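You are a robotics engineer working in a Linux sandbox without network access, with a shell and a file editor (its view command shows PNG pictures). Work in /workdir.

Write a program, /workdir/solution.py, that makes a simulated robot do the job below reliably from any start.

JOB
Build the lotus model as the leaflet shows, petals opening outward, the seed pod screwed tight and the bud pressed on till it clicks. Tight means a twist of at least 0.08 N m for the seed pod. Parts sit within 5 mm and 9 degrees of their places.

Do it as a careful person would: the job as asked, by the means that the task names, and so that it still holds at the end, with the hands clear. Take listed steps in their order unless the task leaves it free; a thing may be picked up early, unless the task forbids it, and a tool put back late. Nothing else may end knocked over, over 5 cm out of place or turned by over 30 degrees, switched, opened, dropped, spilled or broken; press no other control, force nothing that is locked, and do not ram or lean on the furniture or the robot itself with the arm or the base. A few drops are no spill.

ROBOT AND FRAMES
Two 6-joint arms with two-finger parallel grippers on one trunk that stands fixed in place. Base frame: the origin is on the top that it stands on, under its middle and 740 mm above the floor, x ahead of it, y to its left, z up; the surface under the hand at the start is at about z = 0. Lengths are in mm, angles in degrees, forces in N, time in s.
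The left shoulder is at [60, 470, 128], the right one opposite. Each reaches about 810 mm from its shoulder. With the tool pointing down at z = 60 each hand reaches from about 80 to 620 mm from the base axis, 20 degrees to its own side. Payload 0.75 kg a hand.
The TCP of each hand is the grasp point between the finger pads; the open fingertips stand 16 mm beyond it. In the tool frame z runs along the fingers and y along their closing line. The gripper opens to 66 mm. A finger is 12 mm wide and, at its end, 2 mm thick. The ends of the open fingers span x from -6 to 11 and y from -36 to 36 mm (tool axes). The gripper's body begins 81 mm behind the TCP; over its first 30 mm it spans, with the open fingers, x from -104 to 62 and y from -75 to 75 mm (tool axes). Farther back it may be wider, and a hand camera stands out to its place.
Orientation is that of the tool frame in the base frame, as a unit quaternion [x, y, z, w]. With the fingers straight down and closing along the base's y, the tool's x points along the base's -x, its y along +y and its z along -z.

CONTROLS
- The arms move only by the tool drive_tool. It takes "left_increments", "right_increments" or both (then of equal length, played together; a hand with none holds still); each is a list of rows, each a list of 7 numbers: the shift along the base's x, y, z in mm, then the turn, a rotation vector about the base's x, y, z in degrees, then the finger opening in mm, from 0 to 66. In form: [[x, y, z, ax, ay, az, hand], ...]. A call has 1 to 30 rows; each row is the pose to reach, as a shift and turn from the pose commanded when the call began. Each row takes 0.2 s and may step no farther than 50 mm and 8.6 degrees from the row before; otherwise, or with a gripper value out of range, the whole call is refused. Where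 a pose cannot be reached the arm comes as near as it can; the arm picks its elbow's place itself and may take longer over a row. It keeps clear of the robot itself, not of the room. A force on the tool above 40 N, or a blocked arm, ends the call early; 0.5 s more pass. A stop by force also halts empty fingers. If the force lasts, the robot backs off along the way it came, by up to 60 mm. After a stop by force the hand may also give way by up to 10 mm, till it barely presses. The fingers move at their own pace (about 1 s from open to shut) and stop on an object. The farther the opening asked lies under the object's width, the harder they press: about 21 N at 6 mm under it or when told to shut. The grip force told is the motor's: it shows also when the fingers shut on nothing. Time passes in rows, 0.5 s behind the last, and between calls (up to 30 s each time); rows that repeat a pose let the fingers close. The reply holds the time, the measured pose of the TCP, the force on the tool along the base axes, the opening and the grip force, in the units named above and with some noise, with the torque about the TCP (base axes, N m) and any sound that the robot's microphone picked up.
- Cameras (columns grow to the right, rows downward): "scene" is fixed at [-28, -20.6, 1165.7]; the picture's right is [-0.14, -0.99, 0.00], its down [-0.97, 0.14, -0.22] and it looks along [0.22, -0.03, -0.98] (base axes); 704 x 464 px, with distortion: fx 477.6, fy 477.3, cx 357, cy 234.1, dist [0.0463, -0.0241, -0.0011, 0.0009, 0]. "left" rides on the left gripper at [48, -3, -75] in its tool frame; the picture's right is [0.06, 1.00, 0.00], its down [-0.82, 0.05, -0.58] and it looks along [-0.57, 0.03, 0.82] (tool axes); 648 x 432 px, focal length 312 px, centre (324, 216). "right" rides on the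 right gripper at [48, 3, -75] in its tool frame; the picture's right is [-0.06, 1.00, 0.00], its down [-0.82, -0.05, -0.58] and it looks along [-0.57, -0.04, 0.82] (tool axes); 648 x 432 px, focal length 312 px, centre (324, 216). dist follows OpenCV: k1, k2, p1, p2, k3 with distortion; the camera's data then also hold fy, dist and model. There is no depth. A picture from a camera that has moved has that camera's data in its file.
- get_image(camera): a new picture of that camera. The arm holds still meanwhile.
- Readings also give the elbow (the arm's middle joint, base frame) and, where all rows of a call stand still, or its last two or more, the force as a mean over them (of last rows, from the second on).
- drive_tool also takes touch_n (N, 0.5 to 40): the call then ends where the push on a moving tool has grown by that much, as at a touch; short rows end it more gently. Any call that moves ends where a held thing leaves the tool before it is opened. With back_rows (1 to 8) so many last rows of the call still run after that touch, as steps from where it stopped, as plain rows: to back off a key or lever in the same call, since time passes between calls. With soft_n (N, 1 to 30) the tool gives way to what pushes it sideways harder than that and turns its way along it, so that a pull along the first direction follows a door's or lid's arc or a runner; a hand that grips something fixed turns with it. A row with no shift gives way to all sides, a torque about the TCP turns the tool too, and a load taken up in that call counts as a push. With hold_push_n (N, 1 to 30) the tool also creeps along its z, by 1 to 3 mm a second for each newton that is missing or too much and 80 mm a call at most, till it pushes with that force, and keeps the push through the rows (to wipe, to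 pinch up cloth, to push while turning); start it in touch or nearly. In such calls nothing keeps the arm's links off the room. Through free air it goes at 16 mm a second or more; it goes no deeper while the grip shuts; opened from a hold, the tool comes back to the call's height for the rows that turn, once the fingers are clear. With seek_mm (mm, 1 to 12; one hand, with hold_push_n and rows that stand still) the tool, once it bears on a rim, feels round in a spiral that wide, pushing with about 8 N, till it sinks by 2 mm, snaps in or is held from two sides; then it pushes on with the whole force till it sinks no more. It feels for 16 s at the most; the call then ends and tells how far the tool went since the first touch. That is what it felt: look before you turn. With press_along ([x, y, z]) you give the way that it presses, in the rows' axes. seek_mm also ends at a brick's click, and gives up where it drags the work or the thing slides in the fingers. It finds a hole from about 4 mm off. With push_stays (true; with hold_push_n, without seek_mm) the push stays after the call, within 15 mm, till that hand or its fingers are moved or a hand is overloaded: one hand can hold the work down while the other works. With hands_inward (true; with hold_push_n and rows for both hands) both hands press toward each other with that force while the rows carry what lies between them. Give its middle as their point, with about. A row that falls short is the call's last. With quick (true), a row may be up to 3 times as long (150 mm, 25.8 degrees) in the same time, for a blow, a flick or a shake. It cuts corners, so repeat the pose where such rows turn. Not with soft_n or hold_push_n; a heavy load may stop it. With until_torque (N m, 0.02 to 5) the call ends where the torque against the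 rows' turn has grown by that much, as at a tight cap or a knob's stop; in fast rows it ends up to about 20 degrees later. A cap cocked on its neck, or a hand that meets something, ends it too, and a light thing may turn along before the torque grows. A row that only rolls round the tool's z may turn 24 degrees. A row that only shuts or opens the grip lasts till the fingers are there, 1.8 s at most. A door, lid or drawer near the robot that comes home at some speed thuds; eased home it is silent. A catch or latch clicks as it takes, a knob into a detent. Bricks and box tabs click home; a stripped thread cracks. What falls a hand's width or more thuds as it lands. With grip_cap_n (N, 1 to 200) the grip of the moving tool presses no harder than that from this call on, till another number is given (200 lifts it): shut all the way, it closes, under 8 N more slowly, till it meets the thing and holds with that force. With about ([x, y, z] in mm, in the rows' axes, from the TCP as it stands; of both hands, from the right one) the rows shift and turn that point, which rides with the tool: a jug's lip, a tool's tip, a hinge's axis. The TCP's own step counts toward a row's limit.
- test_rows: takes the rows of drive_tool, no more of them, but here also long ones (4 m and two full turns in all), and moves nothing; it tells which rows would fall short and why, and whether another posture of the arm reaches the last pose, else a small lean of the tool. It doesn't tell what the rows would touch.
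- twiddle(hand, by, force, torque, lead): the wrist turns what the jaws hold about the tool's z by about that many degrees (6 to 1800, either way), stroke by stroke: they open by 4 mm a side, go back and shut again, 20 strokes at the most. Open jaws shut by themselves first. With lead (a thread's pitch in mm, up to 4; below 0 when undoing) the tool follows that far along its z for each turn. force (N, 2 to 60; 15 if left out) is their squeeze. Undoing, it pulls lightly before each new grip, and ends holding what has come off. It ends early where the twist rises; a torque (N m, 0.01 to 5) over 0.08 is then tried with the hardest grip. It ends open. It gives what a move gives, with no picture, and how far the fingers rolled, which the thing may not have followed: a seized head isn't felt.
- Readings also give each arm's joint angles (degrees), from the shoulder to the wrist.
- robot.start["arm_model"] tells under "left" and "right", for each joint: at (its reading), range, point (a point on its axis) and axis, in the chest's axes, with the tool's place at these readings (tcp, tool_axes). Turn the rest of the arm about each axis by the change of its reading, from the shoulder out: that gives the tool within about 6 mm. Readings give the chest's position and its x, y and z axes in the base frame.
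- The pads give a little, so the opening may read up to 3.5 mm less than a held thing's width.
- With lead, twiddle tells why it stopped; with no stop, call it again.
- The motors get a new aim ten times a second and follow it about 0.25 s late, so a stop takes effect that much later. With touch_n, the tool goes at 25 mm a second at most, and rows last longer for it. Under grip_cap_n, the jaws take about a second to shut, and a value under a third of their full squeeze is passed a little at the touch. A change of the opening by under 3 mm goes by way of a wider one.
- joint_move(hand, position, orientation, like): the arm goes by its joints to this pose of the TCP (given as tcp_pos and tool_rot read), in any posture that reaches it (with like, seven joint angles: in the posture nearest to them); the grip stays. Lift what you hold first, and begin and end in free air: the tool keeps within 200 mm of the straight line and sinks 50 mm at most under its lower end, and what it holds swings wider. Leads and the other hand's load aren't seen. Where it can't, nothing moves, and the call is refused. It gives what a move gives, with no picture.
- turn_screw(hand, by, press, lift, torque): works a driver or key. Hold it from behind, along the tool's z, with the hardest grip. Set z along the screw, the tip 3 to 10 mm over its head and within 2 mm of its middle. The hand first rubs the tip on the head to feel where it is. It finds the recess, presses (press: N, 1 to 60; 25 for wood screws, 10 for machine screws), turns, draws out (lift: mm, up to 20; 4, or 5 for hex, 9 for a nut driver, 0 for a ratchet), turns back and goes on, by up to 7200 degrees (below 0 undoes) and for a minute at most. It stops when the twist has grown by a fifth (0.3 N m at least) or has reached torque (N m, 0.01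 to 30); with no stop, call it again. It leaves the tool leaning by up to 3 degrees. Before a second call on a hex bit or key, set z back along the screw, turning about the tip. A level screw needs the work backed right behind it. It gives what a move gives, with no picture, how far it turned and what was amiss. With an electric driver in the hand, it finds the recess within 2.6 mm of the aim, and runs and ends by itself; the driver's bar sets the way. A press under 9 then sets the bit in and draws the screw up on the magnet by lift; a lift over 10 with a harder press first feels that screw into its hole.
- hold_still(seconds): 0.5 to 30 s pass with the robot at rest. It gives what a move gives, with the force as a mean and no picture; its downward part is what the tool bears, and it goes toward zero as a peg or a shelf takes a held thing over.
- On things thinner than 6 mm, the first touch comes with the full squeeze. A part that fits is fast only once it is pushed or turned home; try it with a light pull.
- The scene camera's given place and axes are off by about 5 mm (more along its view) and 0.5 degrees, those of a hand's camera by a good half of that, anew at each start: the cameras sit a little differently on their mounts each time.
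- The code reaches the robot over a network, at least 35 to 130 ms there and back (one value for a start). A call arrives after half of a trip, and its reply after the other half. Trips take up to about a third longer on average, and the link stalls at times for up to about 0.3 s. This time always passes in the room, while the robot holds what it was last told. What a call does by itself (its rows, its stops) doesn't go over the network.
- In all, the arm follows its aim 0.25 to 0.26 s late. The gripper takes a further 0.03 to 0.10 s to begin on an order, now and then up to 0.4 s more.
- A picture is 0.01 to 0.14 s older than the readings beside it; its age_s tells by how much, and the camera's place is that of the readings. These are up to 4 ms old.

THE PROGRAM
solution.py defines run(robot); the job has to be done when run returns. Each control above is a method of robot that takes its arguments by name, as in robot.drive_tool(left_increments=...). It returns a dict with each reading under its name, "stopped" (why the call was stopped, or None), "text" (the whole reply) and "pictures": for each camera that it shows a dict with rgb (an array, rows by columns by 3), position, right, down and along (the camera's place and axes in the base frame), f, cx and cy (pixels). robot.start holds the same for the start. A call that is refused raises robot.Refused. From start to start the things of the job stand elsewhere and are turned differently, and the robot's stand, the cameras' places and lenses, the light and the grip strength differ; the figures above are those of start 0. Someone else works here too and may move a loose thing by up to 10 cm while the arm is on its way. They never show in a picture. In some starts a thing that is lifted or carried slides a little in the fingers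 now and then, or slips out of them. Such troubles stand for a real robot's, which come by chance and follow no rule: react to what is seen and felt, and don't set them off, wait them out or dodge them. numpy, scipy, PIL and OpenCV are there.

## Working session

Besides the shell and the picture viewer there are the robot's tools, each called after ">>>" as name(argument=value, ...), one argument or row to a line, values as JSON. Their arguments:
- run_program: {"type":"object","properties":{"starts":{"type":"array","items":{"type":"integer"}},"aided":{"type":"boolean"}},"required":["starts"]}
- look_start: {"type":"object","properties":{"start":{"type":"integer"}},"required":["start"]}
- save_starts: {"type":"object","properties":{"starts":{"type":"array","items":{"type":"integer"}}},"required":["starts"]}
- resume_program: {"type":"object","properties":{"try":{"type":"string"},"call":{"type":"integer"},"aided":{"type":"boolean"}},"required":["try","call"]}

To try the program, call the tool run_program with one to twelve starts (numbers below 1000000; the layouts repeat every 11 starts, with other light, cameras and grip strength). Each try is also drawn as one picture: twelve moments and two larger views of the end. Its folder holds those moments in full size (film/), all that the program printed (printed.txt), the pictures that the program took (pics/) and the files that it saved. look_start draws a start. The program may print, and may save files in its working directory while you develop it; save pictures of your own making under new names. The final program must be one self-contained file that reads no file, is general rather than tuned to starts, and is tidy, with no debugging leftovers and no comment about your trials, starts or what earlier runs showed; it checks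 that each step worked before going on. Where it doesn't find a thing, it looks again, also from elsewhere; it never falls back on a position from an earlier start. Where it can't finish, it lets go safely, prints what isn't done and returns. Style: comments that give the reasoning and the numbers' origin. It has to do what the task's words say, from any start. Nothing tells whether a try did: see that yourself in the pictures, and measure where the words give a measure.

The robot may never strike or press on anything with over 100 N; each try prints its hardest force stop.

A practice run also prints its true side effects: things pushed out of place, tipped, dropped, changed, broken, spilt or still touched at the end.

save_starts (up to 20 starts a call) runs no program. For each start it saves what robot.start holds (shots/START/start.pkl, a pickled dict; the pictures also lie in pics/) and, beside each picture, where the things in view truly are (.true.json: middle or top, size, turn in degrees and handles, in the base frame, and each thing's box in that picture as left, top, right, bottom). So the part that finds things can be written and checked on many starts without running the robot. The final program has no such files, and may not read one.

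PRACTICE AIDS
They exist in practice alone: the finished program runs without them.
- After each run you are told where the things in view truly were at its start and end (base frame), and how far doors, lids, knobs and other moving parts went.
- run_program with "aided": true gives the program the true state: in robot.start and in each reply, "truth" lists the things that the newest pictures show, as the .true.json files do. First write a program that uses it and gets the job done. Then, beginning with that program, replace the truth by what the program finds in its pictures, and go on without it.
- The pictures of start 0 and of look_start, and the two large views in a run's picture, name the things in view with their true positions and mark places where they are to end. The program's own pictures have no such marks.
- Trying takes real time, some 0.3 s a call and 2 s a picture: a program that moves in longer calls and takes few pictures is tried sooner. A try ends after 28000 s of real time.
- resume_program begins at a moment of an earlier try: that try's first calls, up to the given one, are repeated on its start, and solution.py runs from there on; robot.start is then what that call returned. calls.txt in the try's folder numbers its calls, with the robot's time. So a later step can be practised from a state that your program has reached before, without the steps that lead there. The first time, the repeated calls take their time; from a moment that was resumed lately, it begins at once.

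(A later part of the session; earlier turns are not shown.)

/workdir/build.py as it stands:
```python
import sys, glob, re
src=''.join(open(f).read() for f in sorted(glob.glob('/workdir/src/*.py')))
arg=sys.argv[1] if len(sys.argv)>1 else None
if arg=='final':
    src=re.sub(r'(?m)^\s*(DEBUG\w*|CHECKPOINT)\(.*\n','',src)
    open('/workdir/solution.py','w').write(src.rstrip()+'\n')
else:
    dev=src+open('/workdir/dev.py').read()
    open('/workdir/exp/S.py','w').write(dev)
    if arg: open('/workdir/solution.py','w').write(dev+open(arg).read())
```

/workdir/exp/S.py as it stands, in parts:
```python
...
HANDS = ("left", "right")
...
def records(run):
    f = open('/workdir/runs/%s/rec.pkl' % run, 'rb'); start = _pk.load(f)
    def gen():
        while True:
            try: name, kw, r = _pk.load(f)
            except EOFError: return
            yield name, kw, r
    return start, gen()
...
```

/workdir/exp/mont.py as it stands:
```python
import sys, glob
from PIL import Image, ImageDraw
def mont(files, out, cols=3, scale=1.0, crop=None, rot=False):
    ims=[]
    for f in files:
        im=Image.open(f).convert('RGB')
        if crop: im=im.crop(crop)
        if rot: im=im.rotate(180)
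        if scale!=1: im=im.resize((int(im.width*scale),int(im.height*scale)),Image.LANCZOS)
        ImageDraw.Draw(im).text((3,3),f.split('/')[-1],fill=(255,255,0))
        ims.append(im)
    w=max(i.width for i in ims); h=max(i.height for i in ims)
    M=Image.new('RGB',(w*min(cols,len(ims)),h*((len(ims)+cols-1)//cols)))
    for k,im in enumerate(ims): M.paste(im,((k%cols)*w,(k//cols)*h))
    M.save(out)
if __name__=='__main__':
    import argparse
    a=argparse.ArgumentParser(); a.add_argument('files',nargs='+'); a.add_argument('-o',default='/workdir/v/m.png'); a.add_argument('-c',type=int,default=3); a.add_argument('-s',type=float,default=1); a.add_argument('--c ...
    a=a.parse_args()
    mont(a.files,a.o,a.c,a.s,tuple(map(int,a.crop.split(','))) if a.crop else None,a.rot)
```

```bash
cd /workdir && for s in 23 35 26 32; do echo == $s; grep -n 'TROUBLE\|END\|found; missing\| plan ' runs/014_start$s/log.txt | cut -c1-190 | awk -F: '{$1="";print}' | head -44; done
```

```text
== 23
   63   107 found; missing []
   63   107 plan right [ 534. -287.   33.] round 0 0 0 cost=0.0 brushed=0
   90   173 plan left [423. 285.  65.] round 0 0 0 cost=0.11 brushed=0
  120   220 plan right [ 174. -320.   13.] round 0 30 0 cost=1.02 brushed=0
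  152   264 plan left [365. 181.  13.] round 0 -90 0 cost=12.59 brushed=0
  299   574 plan left [365. 528.   5.] across 0.55 1 0 1 8 cost=6.24 brushed=0
  344   641 plan right [131.  34.   4.] across 0.55 -1 0 1 8 cost=6.3 brushed=0
  389   713 plan left [217. 497.   4.] across 0.55 1 15 1 8 cost=12.67 brushed=0
  405   749 TROUBLE the large petal is not where it was where=approach 1799 < hand_over 1840 < mount 2232 < build 2273
  427   794 found; missing []
  427   794 plan left [186. 245.   3.] across 0.55 1 -15 1 8 cost=6.59 brushed=0
  471   860 plan left [195. 388.   2.] across 0.55 -1 15 1 8 cost=12.82 brushed=0
  475   872 TROUBLE a move was cut short (out of reach) where=drive 417 < travel 1430 < approach 1796 < pick 1824 < mount 2225
  479   876 plan left [377. 402.  24.] across 0.55 1 0 1 5 cost=12.91 brushed=0
  540   976 plan left [560. 416.   1.] across 0.55 -1 0 1 5 cost=13.1 brushed=0
  600  1077 plan left [195. 388.   2.] tab -1 -15 1 5 cost=11.69 brushed=0
  605  1089 TROUBLE a move was cut short (out of reach) where=drive 417 < follow 310 < slide 320 < approach 1804 < pick 1824
  610  1095 plan left [195. 388.   2.] across 0.55 1 -15 1 8 cost=15.79 brushed=0
  612  1101 TROUBLE a move was cut short (out of reach) where=drive 417 < travel 1430 < approach 1796 < pick 1824 < mount 2225
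  616  1105 plan left [195. 388.   2.] across 0.55 -1 -30 1 8 cost=13.5 brushed=0
  618  1110 TROUBLE a move was cut short (out of reach) where=drive 417 < travel 1430 < approach 1796 < pick 1824 < mount 2225
  622  1113 plan left [195. 388.   2.] tab 1 -30 1 2 cost=14.34 brushed=0
  626  1122 TROUBLE a move was cut short (out of reach) where=drive 417 < follow 310 < slide 320 < approach 1802 < pick 1824
  630  1126 plan left [196. 388.   2.] across 0.55 1 30 1 8 cost=19.18 brushed=0
  631  1128 TROUBLE a move was cut short (stopped in row 3 (left hand)  the arm was blocked (hand on the robot's body); the commanded pose is now the measured one) where=drive 417 < trave
  635  1132 plan left [196. 388.   2.] tab -1 -60 1 5 cost=15.86 brushed=0
  636  1133 TROUBLE a move was cut short (out of reach) where=drive 417 < travel 1430 < approach 1796 < pick 1824 < mount 2225
  640  1137 plan left [196. 388.   2.] tab 1 -60 1 5 cost=17.93 brushed=0
  641  1138 TROUBLE a move was cut short (out of reach) where=drive 417 < travel 1430 < approach 1796 < pick 1824 < mount 2225
  645  1142 plan left [196. 388.   2.] across 0.55 -1 30 1 8 cost=24.11 brushed=0
  646  1145 TROUBLE a move was cut short (stopped in row 3 (left hand)  the arm was blocked (hand on the robot's body); the commanded pose is now the measured one) where=drive 417 < trave
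  650  1148 plan left [196. 388.   2.] tab -1 -15 1 5 cost=21.84 brushed=0
  655  1160 TROUBLE a move was cut short (out of reach) where=drive 417 < follow 310 < slide 320 < approach 1804 < pick 1824
  660  1166 plan left [195. 388.   2.] across 0.55 1 -30 1 8 cost=21.17 brushed=0
  662  1172 TROUBLE a move was cut short (out of reach) where=drive 417 < travel 1430 < approach 1796 < pick 1824 < mount 2225
  663  1175 END cpu=94.98 mb=252
== 35
   63   106 found; missing []
   63   106 plan right [ 441. -250.   44.] round 0 0 0 cost=0.0 brushed=0
   91   170 plan left [187. -20.  58.] round 0 0 45 cost=0.16 brushed=0
  127   220 plan right [ 103. -208.   12.] round 0 15 0 cost=0.35 brushed=0
  155   258 plan left [324. 451.  16.] round 0 0 0 cost=0.29 brushed=0
  183   306 TROUBLE the seed pod is not where it was where=screw_home 2057 < run 2092 < mount 2234 < build 2273
  199   331 found; missing ['pod']
  261   434 found; missing ['pod']
  271   454 found; missing ['pod']
  271   454 TROUBLE the seed pod was not found where=mount 2220 < build 2273
  337   562 found; missing ['pod']
  347   583 found; missing ['pod']
  347   583 TROUBLE the seed pod was not found where=mount 2220 < build 2273
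  413   691 found; missing ['pod']
  423   712 found; missing ['pod']
  423   712 TROUBLE the seed pod was not found where=mount 2220 < build 2273
  489   820 found; missing ['pod']
  499   840 found; missing ['pod']
  499   840 TROUBLE the seed pod was not found where=mount 2220 < build 2273
  565   948 found; missing ['pod']
  575   968 found; missing ['pod']
  575   968 TROUBLE the seed pod was not found where=mount 2220 < build 2273
  641  1076 found; missing ['pod']
  651  1097 found; missing ['pod']
  651  1097 TROUBLE the seed pod was not found where=mount 2220 < build 2273
  717  1205 found; missing ['pod']
  727  1225 found; missing ['pod']
  727  1225 TROUBLE the seed pod was not found where=mount 2220 < build 2273
  793  1333 found; missing ['pod']
  803  1354 found; missing ['pod']
  803  1354 TROUBLE the seed pod was not found where=mount 2220 < build 2273
  869  1462 found; missing ['pod']
  879  1482 found; missing ['pod']
  879  1482 TROUBLE the seed pod was not found where=mount 2220 < build 2273
  880  1487 END cpu=93.8 mb=241
== 26
   63   108 found; missing []
   63   108 plan right [ 521. -239.   32.] round 0 30 0 cost=1.36 brushed=0
   90   173 plan left [412. 230.  69.] round 0 0 30 cost=0.17 brushed=0
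  171   280 TROUBLE the flower stem would not go in where=enter 2012 < run 2084 < mount 2234 < build 2273
  196   311 plan right [ 324. -204.   19.] round 0 30 0 cost=1.03 brushed=0
  224   351 plan left [199.  22.  15.] round 0 0 0 cost=0.27 brushed=0
  253   408 TROUBLE the seed pod is not where it was where=screw_home 2057 < run 2092 < mount 2234 < build 2273
  269   434 found; missing ['pod']
  330   540 found; missing ['pod']
  341   563 found; missing ['pod']
  341   563 TROUBLE the seed pod was not found where=mount 2220 < build 2273
  407   673 found; missing ['pod']
  418   697 found; missing ['pod']
  418   697 TROUBLE the seed pod was not found where=mount 2220 < build 2273
  484   807 found; missing ['pod']
  495   830 found; missing ['pod']
  495   830 TROUBLE the seed pod was not found where=mount 2220 < build 2273
  561   939 found; missing ['pod']
  572   963 found; missing ['pod']
  572   963 TROUBLE the seed pod was not found where=mount 2220 < build 2273
  638  1072 found; missing ['pod']
  649  1096 found; missing ['pod']
  649  1096 TROUBLE the seed pod was not found where=mount 2220 < build 2273
  715  1206 found; missing ['pod']
  726  1230 found; missing ['pod']
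  726  1230 TROUBLE the seed pod was not found where=mount 2220 < build 2273
  792  1340 found; missing ['pod']
  803  1363 found; missing ['pod']
  803  1363 TROUBLE the seed pod was not found where=mount 2220 < build 2273
  869  1473 found; missing ['pod']
  880  1496 found; missing ['pod']
  880  1496 TROUBLE the seed pod was not found where=mount 2220 < build 2273
  946  1606 found; missing ['pod']
  957  1630 found; missing ['pod']
  957  1630 TROUBLE the seed pod was not found where=mount 2220 < build 2273
  958  1635 END cpu=101.44 mb=241
== 32
   63   106 found; missing []
   63   106 plan right [ 410. -175.   45.] round 0 0 0 cost=0.0 brushed=0
   90   168 plan left [365. 187.  66.] round 0 15 0 cost=0.18 brushed=0
  122   217 plan right [ 187. -325.   12.] round 0 15 0 cost=0.5 brushed=0
  150   257 plan left [179. 209.  17.] round 0 0 0 cost=0.37 brushed=0
  280   524 plan left [261. 155.  11.] across 0.55 1 0 1 8 cost=6.23 brushed=0
  325   590 plan left [467. 362.   8.] across 0.55 1 0 1 8 cost=6.48 brushed=0
  373   664 plan left [482. 519.   4.] across 0.55 -1 0 1 8 cost=6.99 brushed=0
  418   738 plan left [588. 360.   3.] across 0.55 -1 0 1 8 cost=12.09 brushed=0
  478   832 plan left [219.  48.   3.] across 0.55 -1 15 1 8 cost=12.93 brushed=0
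  539   926 plan left [295. 365.  12.] across 0.55 1 15 1 5 cost=15.99 brushed=0
  549   946 TROUBLE the fingers did not get round the large petal where=approach 1808 < pick 1824 < mount 2225 < build 2273
  554   952 plan left [295. 364.  11.] across 0.55 -1 15 1 3 cost=19.18 brushed=0
  615  1043 plan right [ 210. -225.    7.] across 0.55 1 0 1 5 cost=7.11 brushed=0
  660  1114 plan right [ 181. -158.    4.] across 0.55 1 -15 1 5 cost=8.26 brushed=0
  705  1184 plan right [ 319. -277.   13.] tab 1 15 -1 2 cost=9.27 brushed=0
  762  1275 plan right [ 293. -221.   11.] across 0.55 -1 0 1 5 cost=8.92 brushed=0
  807  1342 plan right [ 445. -463.    1.] across 0.55 1 -15 1 3 cost=16.57 brushed=0
  867  1439 TROUBLE no way was found to take up the small petal where=first_step 1739 < mount 2224 < build 2273
  871  1443 TROUBLE no way was found to take up the small petal where=first_step 1739 < mount 2224 < build 2273
  875  1447 TROUBLE no way was found to take up the small petal where=first_step 1739 < mount 2224 < build 2273
  879  1451 TROUBLE no way was found to take up the small petal where=first_step 1739 < mount 2224 < build 2273
  883  1455 TROUBLE no way was found to take up the small petal where=first_step 1739 < mount 2224 < build 2273
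  887  1458 TROUBLE no way was found to take up the small petal where=first_step 1739 < mount 2224 < build 2273
  891  1462 TROUBLE no way was found to take up the small petal where=first_step 1739 < mount 2224 < build 2273
  895  1466 TROUBLE no way was found to take up the small petal where=first_step 1739 < mount 2224 < build 2273
  899  1469 TROUBLE no way was found to take up the small petal where=first_step 1739 < mount 2224 < build 2273
  903  1473 TROUBLE no way was found to take up the small petal where=first_step 1739 < mount 2224 < build 2273
  905  1480 END cpu=125.31 mb=247
```

```bash
cd /workdir && for s in 36 38 29 30; do echo == $s; grep 'TROUBLE\|END\|found; missing\| plan ' runs/014_start$s/log.txt | cut -c1-150 | sed 's/where=//; s/ < mount.*//; s/brushed=0//' | awk '!(/found; missing/ && c++>6)' | awk '!(/was not found/ && d++>1)' | head -60; done
```

```text
== 36
  63   108 found; missing ['small']
  63   108 plan right [ 459. -142.   39.] round 0 0 0 cost=0.0 
  91   173 plan left [464. 119.  55.] round 0 0 30 cost=0.11 
 120   217 plan right [472. -57.   9.] round 0 15 0 cost=0.84 
 152   264 plan left [483. 279.  12.] round 0 90 0 cost=12.57 
 304   582 plan left [198. 281.   2.] across 0.55 1 0 1 8 cost=6.25 
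 346   646 plan left [345. 324.  15.] across 0.55 -1 0 1 8 cost=6.86 
 389   710 plan left [215. 389.   4.] across 0.55 1 0 1 8 cost=6.9 
 436   783 plan left [464. 533.   1.] across 0.55 1 -15 1 8 cost=10.83 
 483   865 plan left [333. 553.   0.] across 0.55 1 -15 1 8 cost=12.11 
 545   969 plan left [370. 212.   8.] across 0.45 1 -30 1 8 cost=13.94 
 608  1070 plan right [ 187. -249.    2.] across 0.55 1 0 1 5 cost=7.79 
 656  1146 plan right [ 249. -114.    9.] across 0.55 -1 0 1 5 cost=8.4 
 701  1215 plan right [ 433. -288.    9.] tab -1 -15 1 2 cost=8.9 
 745  1288 plan right [ 442. -407.    0.] across 0.55 -1 -15 1 3 cost=9.46 
 795  1362 plan left [462.   7.   0.] tab -1 -45 1 2 cost=17.38 
 840  1439 TROUBLE the flower stem is not where it was watch:1973 < follow:1987 < push_home:2024 < enter:2009 < run:2084
 855  1462 found; missing ['small']
 869  1487 TROUBLE the flower stem is not where it was watch:1973 < follow:1987 < enter:2008 < run:2084
 884  1509 found; missing ['small']
 890  1524 TROUBLE the flower stem is not where it was watch:1973 < locate:1978 < run:2081
 912  1562 found; missing ['small']
 924  1590 found; missing ['small']
 924  1590 plan right [ 141. -262.    2.] across 0.55 1 -15 1 5 cost=8.42 
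 979  1681 found; missing ['small']
1040  1787 found; missing []
1040  1787 plan right [ 491. -284.    0.] tab 1 -15 1 2 cost=10.32 
1072  1847 TROUBLE the flower stem is not where it was watch:1973 < locate:1978 < run:2081
1099  1898 TROUBLE the flower stem is not where it was watch:1973 < follow:1987 < enter:2004 < run:2084
1122  1939 TROUBLE the flower stem is not where it was watch:1973 < locate:1978 < run:2081
1154  2000 plan left [171. 172.   2.] across 0.55 1 -15 1 5 cost=8.53 
1202  2074 plan right [ 440. -250.   81.] round 0 30 0 cost=0.29 
1235  2119 plan left [ 138. -113.   28.] round 0 30 0 cost=0.29 
1268  2169 TROUBLE the bud did not click click_home:2039 < run:2086
1296  2206 TROUBLE the bud did not click click_home:2039 < run:2086
1324  2241 TROUBLE the bud did not click click_home:2039 < run:2086
1345  2281 plan left [178. 280.  15.] round 0 60 0 cost=0.95 
1410  2381 TROUBLE the bud would not go in enter:2012 < run:2084
1421  2402 TROUBLE the bud stalk is not where it was watch:1973 < locate:1978 < run:2081
1508  2552 TROUBLE the bud stalk was not found mount:2220 < build:2273
1528  2590 plan left [ 95. 148.   9.] round 0 60 0 cost=1.47 
1596  2693 TROUBLE the bud stalk would not go in enter:2012 < run:2084
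1682  2790 TROUBLE the bud stalk would not go in enter:2012 < run:2084
1759  2880 TROUBLE the bud stalk would not go in enter:2012 < run:2084
1781  2922 plan left [ 38. 215.   9.] round 0 60 0 cost=4.95 
1789  2935 TROUBLE a move was cut short (stopped in row 2 (left hand): the force on the tool passed its limit at 41 N (the readings are from after the
1791  2943 END cpu=204.29 mb=258
== 38
  63   108 found; missing []
  63   108 plan right [417. -81.  42.] round 0 30 0 cost=1.26 
  91   175 plan left [465. 109.  59.] round 0 15 0 cost=0.18 
 119   218 plan right [ 527. -206.   13.] round 0 30 0 cost=1.02 
 147   258 plan left [336. 445.  24.] round 0 0 0 cost=0.0 
 276   546 plan left [388. 324.  22.] across 0.55 1 0 1 8 cost=6.45 
 332   638 plan left [489. 377.   7.] across 0.55 1 0 1 8 cost=6.48 
 387   722 plan left [414. 237.  32.] across 0.55 -1 0 1 8 cost=6.39 
 429   784 plan left [321. 592.   4.] across 0.55 1 -15 1 8 cost=12.23 
 491   886 plan left [205. 343.   4.] across 0.55 -1 -15 1 8 cost=12.24 
 565  1012 plan left [198. 560.  14.] end 0 -40 cost=12.56 
 573  1027 TROUBLE a move was cut short (stopped in row 2 (left hand): the force on the tool passed its limit at 43 N (the readings are from after the
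 578  1033 plan left [200. 559.  16.] end 270 -40 cost=15.05 
 581  1039 TROUBLE a move was cut short (out of reach) drive:417 < follow:310 < slide:320 < approach:1802 < pick:1824
 585  1043 plan left [199. 558.  18.] across 0.45 -1 15 -1 5 cost=16.19 
 599  1068 TROUBLE the large petal is not where it was approach:1799 < hand_over:1840
 621  1112 found; missing []
 621  1112 plan left [146. 248.   3.] across 0.55 1 -15 1 8 cost=12.28 
 696  1242 plan right [ 493. -320.    7.] across 0.55 1 -15 1 5 cost=7.62 
 754  1330 plan left [315. -68.  11.] across 0.55 1 30 1 5 cost=13.68 
 814  1429 plan right [ 191. -170.    4.] across 0.55 1 -15 1 5 cost=8.23 
 857  1498 plan right [ 467. -405.    4.] across 0.55 1 -15 1 5 cost=8.9 
 905  1578 plan right [ 222. -323.    4.] tab 1 -30 1 2 cost=9.48 
 961  1670 plan right [ 343. -402.    3.] across 0.55 1 0 1 3 cost=15.26 
1014  1758 TROUBLE the flower stem is not where it was watch:1973 < follow:1987 < enter:2008 < run:2084
1049  1811 plan right [ 446. -240.   84.] round 0 30 0 cost=0.29 
1078  1854 plan right [ 451. -176.   39.] round 0 30 0 cost=0.29 
1093  1883 TROUBLE the bud stalk is not where it was watch:1973 < locate:1981 < run:2081
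1132  1947 TROUBLE the bud did not click click_home:2039 < run:2086
1164  1990 TROUBLE the bud did not click click_home:2039 < run:2086
1171  2005 TROUBLE in recover a move was cut short (stopped in row 11 (right hand): the held thing left the tool; the commanded pose is now the measur
1177  2016 TROUBLE the bud stalk is not where it was watch:1973 < locate:1978 < run:2081
1192  2043 found; missing ['stalk']
1202  2061 found; missing ['stalk', 'bud']
1264  2168 found; missing []
1264  2168 plan right [ 153. -217.   12.] round 0 45 0 cost=1.36 
1316  2247 plan right [  60. -217.   18.] round 0 60 0 cost=0.95 
1318  2254 TROUBLE no free way for the right arm route:1421 < travel:1425 < approach:1796 < pick:1824
1323  2261 plan right [  60. -217.   18.] round 0 45 0 cost=5.27 
1323  2261 TROUBLE no free way for the right arm route:1421 < travel:1425 < approach:1796 < pick:1824
1328  2268 plan right [  60. -217.   18.] round 1 -90 0 cost=6.96 
1328  2268 TROUBLE no free way for the right arm route:1421 < travel:1425 < approach:1796 < pick:1824
1333  2275 plan right [  60. -217.   18.] round 0 45 0 cost=7.49 
1333  2275 TROUBLE no free way for the right arm route:1421 < travel:1425 < approach:1796 < pick:1824
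1338  2282 TROUBLE in recover a move was cut short (out of reach) drive:417 < follow:310 < draw_back:1852 < recover:2255 < _logged:2440
1338  2282 plan right [  60. -217.   18.] round 1 -90 0 cost=8.49 
1341  2290 TROUBLE the bud is not where it was approach:1799 < pick:1824
1357  2319 found; missing ['bud']
1420  2428 found; missing ['bud']
1431  2453 TROUBLE the bud was not found mount:2220 < build:2273
1508  2590 TROUBLE the bud was not found mount:2220 < build:2273
1741  3008 END cpu=192.72 mb=259
== 29
  63   111 found; missing []
  63   111 plan right [ 466. -352.   44.] round 0 -30 0 cost=1.26 
  91   181 plan left [417. 235.  71.] round 0 0 0 cost=0.11 
 121   227 plan right [ 239. -289.   17.] round 0 30 0 cost=1.03 
 150   272 plan left [216. 209.  16.] round 0 0 0 cost=0.0 
 263   533 plan left [400. 350.  19.] across 0.55 1 0 1 8 cost=6.05 
 306   598 plan left [532. 563.   5.] across 0.55 -1 0 1 8 cost=6.43 
 350   665 plan left [535. 379.   4.] across 0.55 -1 0 1 8 cost=7.06 
 394   736 plan left [336. 602.   4.] across 0.55 1 -15 1 8 cost=8.27 
 442   820 plan left [342. 202.  11.] across 0.55 -1 -15 1 8 cost=12.49 
 506   936 plan left [204. 380.   3.] across 0.55 1 -15 1 8 cost=12.9 
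 510   947 TROUBLE a move was cut short (out of reach) drive:417 < follow:310 < slide:320 < approach:1802 < pick:1824
 514   950 plan left [203. 380.   2.] across 0.55 -1 15 1 5 cost=15.01 
 515   952 TROUBLE a move was cut short (out of reach) drive:417 < travel:1430 < approach:1796 < pick:1824
 519   956 plan left [203. 380.   2.] tab -1 -15 1 2 cost=15.23 
 524   968 TROUBLE a move was cut short (stopped in row 6 (left hand): the force on the tool passed its limit at 46 N (the readings are from after the
 529   975 plan left [203. 378.   1.] across 0.55 1 30 1 5 cost=17.01 
 534   986 TROUBLE a move was cut short (out of reach) drive:417 < follow:310 < slide:320 < approach:1804 < pick:1824
 539   992 plan left [204. 380.   2.] tab 1 -30 1 2 cost=16.53 
 540   994 TROUBLE a move was cut short (out of reach) drive:417 < travel:1430 < approach:1796 < pick:1824
 544   998 plan left [204. 380.   2.] across 0.55 -1 -30 1 5 cost=18.35 
 545  1000 TROUBLE a move was cut short (out of reach) drive:417 < travel:1430 < approach:1796 < pick:1824
 549  1004 plan left [204. 380.   2.] tab -1 -60 1 2 cost=19.05 
 550  1006 TROUBLE a move was cut short (out of reach) drive:417 < travel:1430 < approach:1796 < pick:1824
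 554  1010 plan left [204. 380.   2.] tab 1 -60 1 2 cost=22.03 
 555  1011 TROUBLE a move was cut short (out of reach) drive:417 < travel:1430 < approach:1796 < pick:1824
 559  1016 plan left [204. 380.   2.] across 0.55 1 -45 1 5 cost=22.34 
 560  1017 TROUBLE a move was cut short (out of reach) drive:417 < travel:1430 < approach:1796 < pick:1824
 564  1022 plan left [204. 380.   2.] across 0.55 -1 45 1 5 cost=25.17 
 624  1120 plan right [ 220. -367.    7.] across 0.55 1 0 1 5 cost=7.18 
 669  1193 plan right [ 505. -222.    8.] across 0.55 -1 -15 1 8 cost=7.35 
 720  1271 plan right [ 205. -200.    4.] across 0.55 1 -15 1 5 cost=7.93 
 764  1342 plan left [232.  49.   4.] across 0.55 -1 15 1 5 cost=9.07 
 812  1415 plan right [ 340. -164.   12.] across 0.55 -1 0 1 5 cost=9.37 
 858  1493 plan right [ 321. -238.   13.] tab -1 -30 1 2 cost=18.96 
 916  1592 plan right [ 448. -242.   85.] round 0 45 0 cost=0.67 
 930  1620 TROUBLE the base is not where it was watch:1973 < locate:1978 < run:2081
 952  1658 TROUBLE the base is not where it was watch:1973 < locate:1978 < run:2081
 993  1717 plan left [ 229. -108.   31.] round 0 30 0 cost=0.29 
1026  1770 TROUBLE the bud did not click click_home:2039 < run:2086
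1087  1858 TROUBLE the bud would not go in enter:2012 < run:2084
1111  1894 TROUBLE the bud stalk is not where it was watch:1973 < follow:1987 < enter:2004 < run:2084
1132  1930 TROUBLE in recover the base was not found again inspect:2197 < recover:2257 < _logged:2440
1132  1930 plan left [172. 246.  22.] round 0 30 0 cost=0.29 
1134  1936 TROUBLE the bud is not where it was approach:1799 < pick:1824
1148  1957 found; missing []
1148  1957 plan left [142. 254.  16.] round 0 45 0 cost=0.41 
1163  1988 TROUBLE the bud stalk is not where it was watch:1973 < locate:1978 < run:2081
1178  2006 found; missing ['stalk']
1240  2116 found; missing ['stalk']
1250  2134 found; missing ['stalk']
1250  2134 TROUBLE the bud stalk was not found mount:2220 < build:2273
1270  2171 found; missing []
1270  2171 plan left [ 81. 248.  10.] round 0 60 0 cost=1.49 
1299  2216 plan left [174. 250.  17.] round 0 45 0 cost=1.91 
1303  2229 TROUBLE the bud is not where it was approach:1799 < pick:1824
1317  2252 found; missing ['bud']
2008  3496 END cpu=200.65 mb=257
== 30
  63   105 found; missing ['small']
  63   105 plan left [187. -76.  33.] round 0 -15 0 cost=0.4 
  90   169 plan left [449. 506.  58.] round 0 0 0 cost=0.11 
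 118   209 plan right [ 591. -283.   11.] round 0 30 0 cost=1.03 
 147   252 plan left [421. 350.  24.] round 0 0 0 cost=0.0 
 264   511 plan left [295. 388.  41.] flat 1 0 cost=0.62 
 294   557 plan left [335. 594.   3.] across 0.55 -1 0 1 8 cost=6.52 
 337   622 plan left [193. 284.   3.] across 0.55 -1 0 1 8 cost=6.47 
 379   682 plan left [326. 279.  10.] across 0.55 1 -15 1 8 cost=12.21 
 445   783 plan left [197. 378.   3.] across 0.55 -1 -30 1 8 cost=9.77 
 492   850 plan left [455. 225.   8.] tab 1 -45 1 5 cost=14.86 
 492   850 TROUBLE no free way for the right arm route:1421 < travel:1425 < park:1435 < pick:1822
 497   859 plan left [455. 225.   8.] tab 1 -45 1 5 cost=14.84 
 520   900 TROUBLE the fingers did not get round the large petal approach:1808 < hand_over:1840
 575   975 plan right [ 385. -394.    7.] across 0.45 -1 15 1 8 cost=13.86 
 636  1076 plan right [200.  69.   3.] across 0.55 -1 0 1 5 cost=8.12 
 683  1152 plan right [ 271. -399.    2.] across 0.55 1 -15 1 3 cost=8.84 
 728  1222 plan right [399. -91.  10.] tab -1 -30 1 2 cost=9.41 
 774  1296 plan right [ 391. -288.   18.] across 0.65 -1 -30 1 3 cost=11.09 
 892  1488 found; missing []
 892  1488 plan right [ 210. -285.    2.] across 0.45 1 -15 1 5 cost=11.24 
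 935  1559 plan right [ 439. -243.   82.] round 0 45 0 cost=0.41 
 966  1604 plan right [ 187. -219.   29.] round 0 45 0 cost=0.41 
1005  1660 TROUBLE the bud did not click click_home:2039 < run:2086
1033  1694 TROUBLE the bud did not click click_home:2039 < run:2086
1043  1706 TROUBLE the bud stalk is not where it was watch:1973 < locate:1981 < run:2081
1065  1744 found; missing ['stalk']
1077  1773 found; missing []
1077  1773 plan right [ 236. -203.   14.] round 1 120 0 cost=7.41 
1110  1832 TROUBLE the left arm can't reach that far slide:318 < move:1992 < run:2089
1120  1848 TROUBLE the left arm can't reach that far slide:318 < move:1992 < run:2089
1163  1911 TROUBLE the left arm can't reach that far slide:318 < move:1992 < run:2089
1184  1950 found; missing []
1184  1950 plan left [117. 245.   9.] round 1 -90 0 cost=6.98 
1223  2035 TROUBLE the base is not where it was watch:1973 < follow:1987 < enter:2004 < run:2084
1253  2093 TROUBLE the bud stalk is not where it was follow:1989 < enter:2004 < run:2084
1276  2140 found; missing []
1276  2140 plan right [154. -93.  10.] round 0 60 0 cost=1.89 
1295  2177 TROUBLE the base is not where it was watch:1973 < follow:1987 < enter:2004 < run:2084
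1330  2247 found; missing []
1330  2247 plan right [ 349. -478.    4.] round 1 -90 0 cost=9.7 
1338  2258 TROUBLE the fingers did not get round the bud stalk approach:1808 < pick:1824
1339  2261 END cpu=160.44 mb=279
```

```bash
cd /workdir && for s in 35 26; do echo == $s; awk '/plan left \[(324. 451|199.  22)/{f=1} f{print} /TROUBLE the seed pod is not/{exit}' runs/014_start$s/log.txt | cut -c1-200; done; ls runs/014_start35/dv | tail -8;  ls runs/014_start26/dv | tail -6
```

```text
== 35
 155   258 plan left [324. 451.  16.] round 0 0 0 cost=0.29 brushed=0
 158   267   sight pod [np.float64(0.98)] moved=[-0.4  0.3  0.6 -0.2  0.3 -0.3]
 160   270   at grasp 0.74 [-1.04  0.19  0.36  0.07  0.26  0.01]
 162   272   gripped round 0 0 0 opening=30.3 width=31.7
 164   274   sight pod [np.float64(0.9)] moved=[ 0.6  0.9 -0.7  0.3  0.7 -0.6]
 164   274 next left fit=0.17 relay=inf grasp=None at=None
 165   278 lookout [ 41.21 -19.88 130.34  55.88  34.89 -74.23] drag=[0. 0. 0.]
 169   283   watch 0.86 0.94 foot=[-0.24 -1.08 32.15] held=[ 0.   0.   0.1 -0.1  0.1  0.4] base=[ 0.5 -0.6  0.1 -0.4] shift=[-0.5  1.1 -1.1]
 169   283   sight pod [np.float64(0.91)] moved=[ 1.  -0.1  0.1 -0.1  0.5 -0.4]
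 169   283   watch 0.91 0.87 0.94 foot=[-1.39 -1.16 31.89] held=[-0.  -0.   0.  -0.   0.  -0.2] base=[ 0.   0.   0.1 -0. ] shift=[-0.6  1.2 -1.2]
 172   286   sight pod [np.float64(0.87)] moved=[-0.1 -0.3 -0.1 -0.   0.   0.1]
 172   286   watch 0.85 0.86 0.89 foot=[-0.33 -0.24 15.04] held=[-0.  -0.   0.1  0.  -0.  -0.3] base=[-0.1 -0.1  0.  -0. ] shift=[-0.4  1.2 -1.3]
 173   289   peck 0 [0. 0.] felt=[-0.31 -0.31  6.5 ]
 175   289   sight pod [np.float64(0.88)] moved=[ 0.2  0.4  0.1 -0.1  0.4 -0.3]
 175   289   watch 0.88 0.85 0.90 foot=[-0.31  0.01  6.2 ] held=[-0.  -0.   0.1 -0.1 -0.  -0.4] base=[ 0.1 -0.1  0.1 -0.1] shift=[-0.4  1.4 -1.4]
 176   294   stroke 0 149.69 [ 0.72 -1.04  7.2 ] 30.3
 183   306   watch 0.30 0.89 0.81 foot=[-1.79 -1.41  8.9 ] held=[-0.6  1.1 -0.1 -0.8  1.9 -0. ] base=[-0.8 -1.   0.1  0.3] shift=[ 0.2  1.  -0.8]
 183   306 TROUBLE the seed pod is not where it was where=screw_home:2057 < run:2092 < mount:2234 < build:2273
== 26
 224   351 plan left [199.  22.  15.] round 0 0 0 cost=0.27 brushed=0
 227   360   sight pod [np.float64(0.98)] moved=[-0.5 -0.1  0.7 -0.2  0.1  0.1]
 229   364   at grasp 0.62 [0.16 0.31 0.61 0.12 0.13 0.11]
 231   366   gripped round 0 0 0 opening=30.6 width=31.7
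 233   368   sight pod [np.float64(0.91)] moved=[-0.1 -0.7  0.3 -0.1 -0.3  1.6]
 233   368 next left fit=0.19 relay=inf grasp=None at=None
 234   374 lookout [ 28.8    9.71  97.2   63.91  55.25 -89.56] drag=[0. 0. 0.]
 238   379   watch 0.77 0.75 foot=[-1.18 -0.1  37.38] held=[-0.6  0.7  0.  -0.6 -0.5 -0.2] base=[-0.1  1.5 -0.8  0.3] shift=[-0.5  1.3 -0.5]
 238   379   sight pod [np.float64(0.81)] moved=[ 0.4  0.6 -0.2  0.2  0.1 -2.7]
 238   379   watch 0.82 0.78 0.75 foot=[-1.52  0.37 37.66] held=[-0.  -0.  -0.   0.1  0.  -0.2] base=[-0.1 -0.  -0.  -0. ] shift=[-0.4  1.5 -0.5]
 241   383   sight pod [np.float64(0.81)] moved=[-0.1  0.  -0.1 -0.2  0.  -0.2]
 241   383   watch 0.81 0.80 0.83 foot=[ 0.62  0.99 15.42] held=[ 0.  -0.   0.   0.1 -0.   0. ] base=[ 0.2  0.1  0.  -0. ] shift=[-0.5  1.6 -0.7]
 242   385   peck 0 [0. 0.] felt=[ 0.06 -0.31  6.88]
 244   385   sight pod [np.float64(0.78)] moved=[-0.1 -0.3  0.2 -0.9 -1.  -0.8]
 244   385   watch 0.78 0.81 0.85 foot=[-0.09  0.25  6.53] held=[ 0.1 -0.  -0.1  0.4  0.8 -0.1] base=[ 0.2 -0.2  0.2  0. ] shift=[-0.7  1.7 -0.7]
 246   395   stroke 0 149.6 [ 1.44  0.48 11.2 ] 30.6
 253   408   watch 0.32 0.79 0.77 foot=[ 1.06  0.5  13.51] held=[-1.  -0.3 -1.5  0.9 -0.9 -0. ] base=[-0.1  0.1  0.1 -0. ] shift=[-0.4  1.8 -0.9]
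 253   408 TROUBLE the seed pod is not where it was where=screw_home:2057 < run:2092 < mount:2234 < build:2273
0172_watch_pod_l.jpg
0172_watch_pod_r.jpg
0175_sight_pod_l.jpg
0175_sight_pod_r.jpg
0175_watch_pod_l.jpg
0175_watch_pod_r.jpg
0183_watch_pod_l.jpg
0183_watch_pod_r.jpg
0244_sight_pod_l.jpg
0244_sight_pod_r.jpg
0244_watch_pod_l.jpg
0244_watch_pod_r.jpg
0253_watch_pod_l.jpg
0253_watch_pod_r.jpg
```

```bash
cd /workdir && python3 exp/mont.py runs/014_start35/dv/0175_watch_pod_r.jpg runs/014_start35/dv/0183_watch_pod_r.jpg runs/014_start35/dv/0183_watch_pod_l.jpg runs/014_start26/dv/0244_watch_pod_r.jpg runs/014_start26/dv/0253_watch_pod_r.jpg runs/014_start26/dv/0253_watch_pod_l.jpg -o v/a.jpg -c 3 -s 0.6 --crop 250,200,1050,864; for s in 23 32 38; do echo == $s; grep 'stroke\|twiddle\|sits pod' runs/014_start$s/log.txt | cut -c1-160; done
```

```text
== 23
 204   353   stroke 0 149.69 [ 1.53 -0.59  6.22] 30.4
 216   381   stroke 1 149.52 [-0.13 -0.65  6.49] 31.0
 228   412   stroke 2 149.6 [ 0.58 -0.87  5.74] 31.4
 240   440   stroke 3 149.47 [-0.07 -0.25  4.53] 31.4
 252   467   stroke 4 149.58 [-0.43 -0.48  3.  ] 31.0
 265   498   stroke 5 149.47 [-0.02 -1.87  2.26] 30.7
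 278   528   stroke 6 149.26 [-0.36 -0.71  1.45] 31.2
 290   555   stroke 7 105.39 [-0.39 -0.14  1.04] 31.2
 293   568    reply twiddle the twist at the wrist rose to the torque asked for {'fingers rolled': 4.0, 'strokes': 2}
 293   568   twiddle the twist at the wrist rose to the torque asked for
 299   574   sits pod 0.86 105 [0.36 0.16 0.59] [-0.77 -1.12  0.88]
== 32
 173   296   stroke 0 149.76 [-0.43  0.53  6.64] 30.4
 186   323   stroke 1 149.6 [ 0.88 -0.72  6.34] 31.4
 198   349   stroke 2 149.57 [ 0.16 -1.08  6.59] 30.6
 212   378   stroke 3 149.48 [0.07 0.15 5.19] 30.8
 223   402   stroke 4 149.69 [0.32 0.03 1.73] 31.1
 234   428   stroke 5 149.66 [ 0.99 -0.6   2.23] 30.8
 246   456   stroke 6 149.49 [ 1.1  -0.29  2.2 ] 30.6
 259   486   stroke 7 149.18 [ 1.32 -0.07  2.18] 31.0
 271   505   stroke 8 -145.54 [1.08 0.68 0.21] 31.2
 274   518    reply twiddle the twist at the wrist rose to the torque asked for {'fingers rolled': 12.0, 'strokes': 2}
 274   518   twiddle the twist at the wrist rose to the torque asked for
 280   524   sits pod 0.9 108 [0.62 0.36 0.32] [ 0.14 -0.96  1.54]
== 38
 170   296   stroke 0 149.77 [-0.23  0.13  6.19] 30.1
 181   325   stroke 1 149.58 [0.1  0.7  6.34] 31.3
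 193   355   stroke 2 149.4 [0.1  1.03 5.41] 31.0
 205   385   stroke 3 149.4 [1.35 0.62 4.61] 30.9
 217   415   stroke 4 149.69 [1.35 0.33 3.58] 31.2
 228   443   stroke 5 149.35 [0.69 0.76 2.65] 31.0
 240   473   stroke 6 149.8 [0.4  0.96 1.98] 31.2
 253   503   stroke 7 149.6 [0.81 1.7  0.78] 31.0
 267   526   stroke 8 -113.69 [0.95 0.97 0.71] 31.4
 270   540    reply twiddle the twist at the wrist rose to the torque asked for {'fingers rolled': 12.0, 'strokes': 2}
 270   540   twiddle the twist at the wrist rose to the torque asked for
 276   546   sits pod 0.91 102 [0.57 0.77 0.48] [ 0.78 -0.35 -0.83]
```

View /workdir/v/a.jpg

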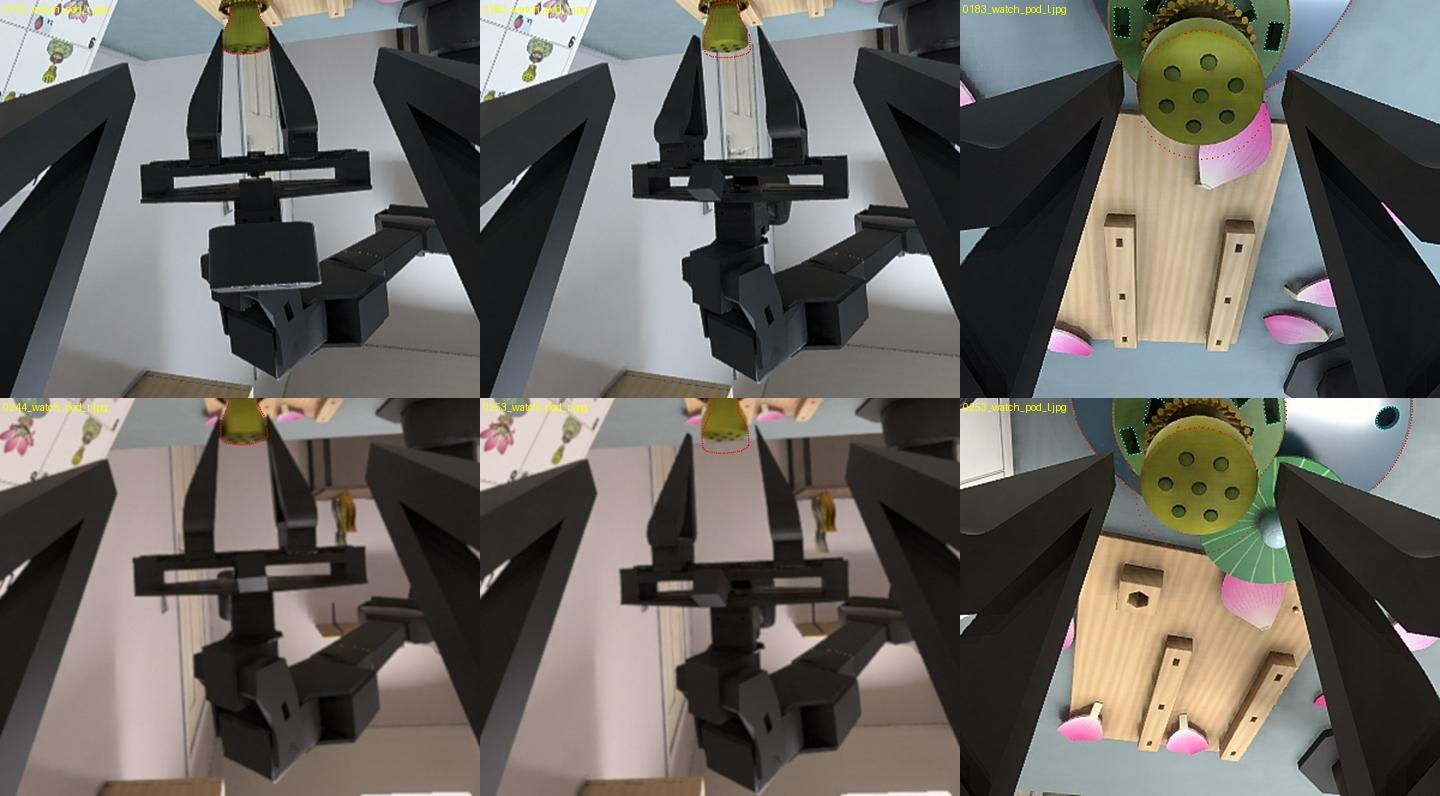

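```bash
cd /workdir && cat > exp/calls.py <<'E'
"""calls.py run first last [hand] : raw readings of recorded calls"""
import sys; sys.path.insert(0,'/workdir/exp')
from S import *
start,g=records(sys.argv[1]); a,b=int(sys.argv[2]),int(sys.argv[3])
for n,(name,kw,r) in enumerate(g,1):
    if n>b: break
    if n<a or name=='get_image': continue
    hs=[h for h in HANDS if h+'_increments' in kw or kw.get('hand')==h] or HANDS
    for h in hs:
        rows=kw.get(h+'_increments',[[0]*7]); o={k:v for k,v in kw.items() if 'increments' not in k}
        print(n,'%.0f'%r['time'],h[0],len(rows),np.round(rows[-1],1).tolist(),o or '','| p',r[h+'_tcp_pos'],'F',r[h+'_contact_force'],'op',r[h+'_opening'],*(['j',r[h+'_joint angles']] if len(sys.argv)>4 else []),r['stopped'] or '',r.get('heard',''),{k:v for k,v in r.items() if 'out of reach' in k} or '')
E
python3 build.py; python3 exp/calls.py 014_start26 242 252 j | sed 's/, /,/g'; python3 exp/calls.py 014_start35 173 182 j| sed 's/, /,/g'
```

```text
242 385 l 6 [-0.9,-1.7,-10.8,0.2,-0.3,-0.5,0.0]  | p [405.1,66.0,154.6] F [11.6,-12.7,4.9] op 30.6 j [49.5,37.9,0.0,47.1,0.1,94.6,135.2]   
245 390 l 20 [0.0,0.0,0.0,4.3,-5.2,-142.3,0.0] {'until_torque': 0.06} | p [404.6,66.5,154.8] F [3.7,-2.9,-3.0] op 30.6 j [49.5,37.8,0.0,47.3,0.1,94.7,-7.1]   
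246 395 l 20 [0.0,0.0,0.0,4.3,-5.2,-142.4,0.0] {'until_torque': 0.06} | p [404.7,67.0,159.3] F [-5.1,6.2,-5.8] op 30.6 j [49.5,37.8,0.0,46.4,-0.2,95.4,-149.6]   
247 396 l 1 [1.0,1.0,-1.5,0.5,0.2,0.5,0.0]  | p [405.0,67.0,163.2] F [-8.4,9.7,-5.7] op 30.6 j [49.5,37.8,0.0,45.7,-0.2,96.1,-149.8]   
248 398 l 2 [0.0,0.0,0.0,0.0,0.0,0.0,44.0] {'grip_cap_n': 200} | p [405.1,67.1,163.1] F [4.3,-5.6,3.3] op 44.1 j [49.5,37.8,0.0,45.7,-0.3,96.1,-149.8]   
249 401 l 15 [-0.1,0.1,2.6,-2.9,2.8,104.8,44.0]  | p [405.2,67.1,163.3] F [1.5,-2.5,1.3] op 44.1 j [49.5,37.8,0.0,45.7,-0.3,96.1,-45.2]   
250 405 l 14 [0.1,0.2,-0.1,-2.9,2.9,105.2,44.0]  | p [405.2,67.0,163.6] F [-4.8,6.1,-4.9] op 44.1 j [49.5,37.7,0.0,45.6,-0.2,96.1,60.0]   
251 408 l 14 [-0.2,0.1,-0.4,-2.4,2.5,89.8,44.0]  | p [405.0,67.3,163.9] F [0.2,0.4,-0.4] op 44.1 j [49.5,37.7,0.0,45.6,-0.3,96.1,149.9]   
173 289 l 7 [0.4,-0.3,-10.6,-0.1,-0.1,-0.1,0.0]  | p [319.1,3.6,150.8] F [6.5,-12.6,2.5] op 30.3 j [60.8,37.4,0.0,48.7,0.3,92.6,-47.3]   
176 294 l 16 [0.0,0.0,0.0,3.0,-6.1,-102.2,0.0] {'until_torque': 0.06} | p [318.5,4.9,151.8] F [3.4,-8.2,0.4] op 30.3 j [60.8,37.3,0.0,48.7,0.3,92.9,-149.7]   
177 295 l 1 [-1.0,0.4,-5.8,0.8,0.6,0.3,0.0]  | p [318.8,4.8,151.6] F [0.4,-0.2,-1.8] op 30.3 j [60.8,37.3,0.0,48.8,0.3,92.8,-149.8]   
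178 296 l 2 [0.0,0.0,0.0,0.0,0.0,0.0,44.0] {'grip_cap_n': 200} | p [318.0,6.1,153.6] F [-6.0,8.9,-4.9] op 44.4 j [60.8,37.3,0.0,48.4,0.3,93.6,-149.8]   
179 300 l 15 [-0.7,1.2,0.3,-1.6,4.7,104.8,44.0]  | p [317.7,6.2,149.6] F [5.2,-8.7,1.9] op 44.4 j [60.8,37.2,0.0,49.2,0.5,92.9,-45.3]   
180 303 l 14 [0.3,0.2,0.8,-1.7,4.2,105.2,44.0]  | p [318.5,7.2,153.3] F [4.6,-6.8,2.3] op 44.4 j [60.8,37.2,0.0,48.6,0.1,93.6,60.3]   
181 306 l 14 [-0.4,0.1,-1.1,-1.5,3.7,89.7,44.0]  | p [317.9,7.6,153.9] F [-4.3,9.1,-4.7] op 44.4 j [60.8,37.2,0.0,48.5,0.2,93.9,150.2]   
```

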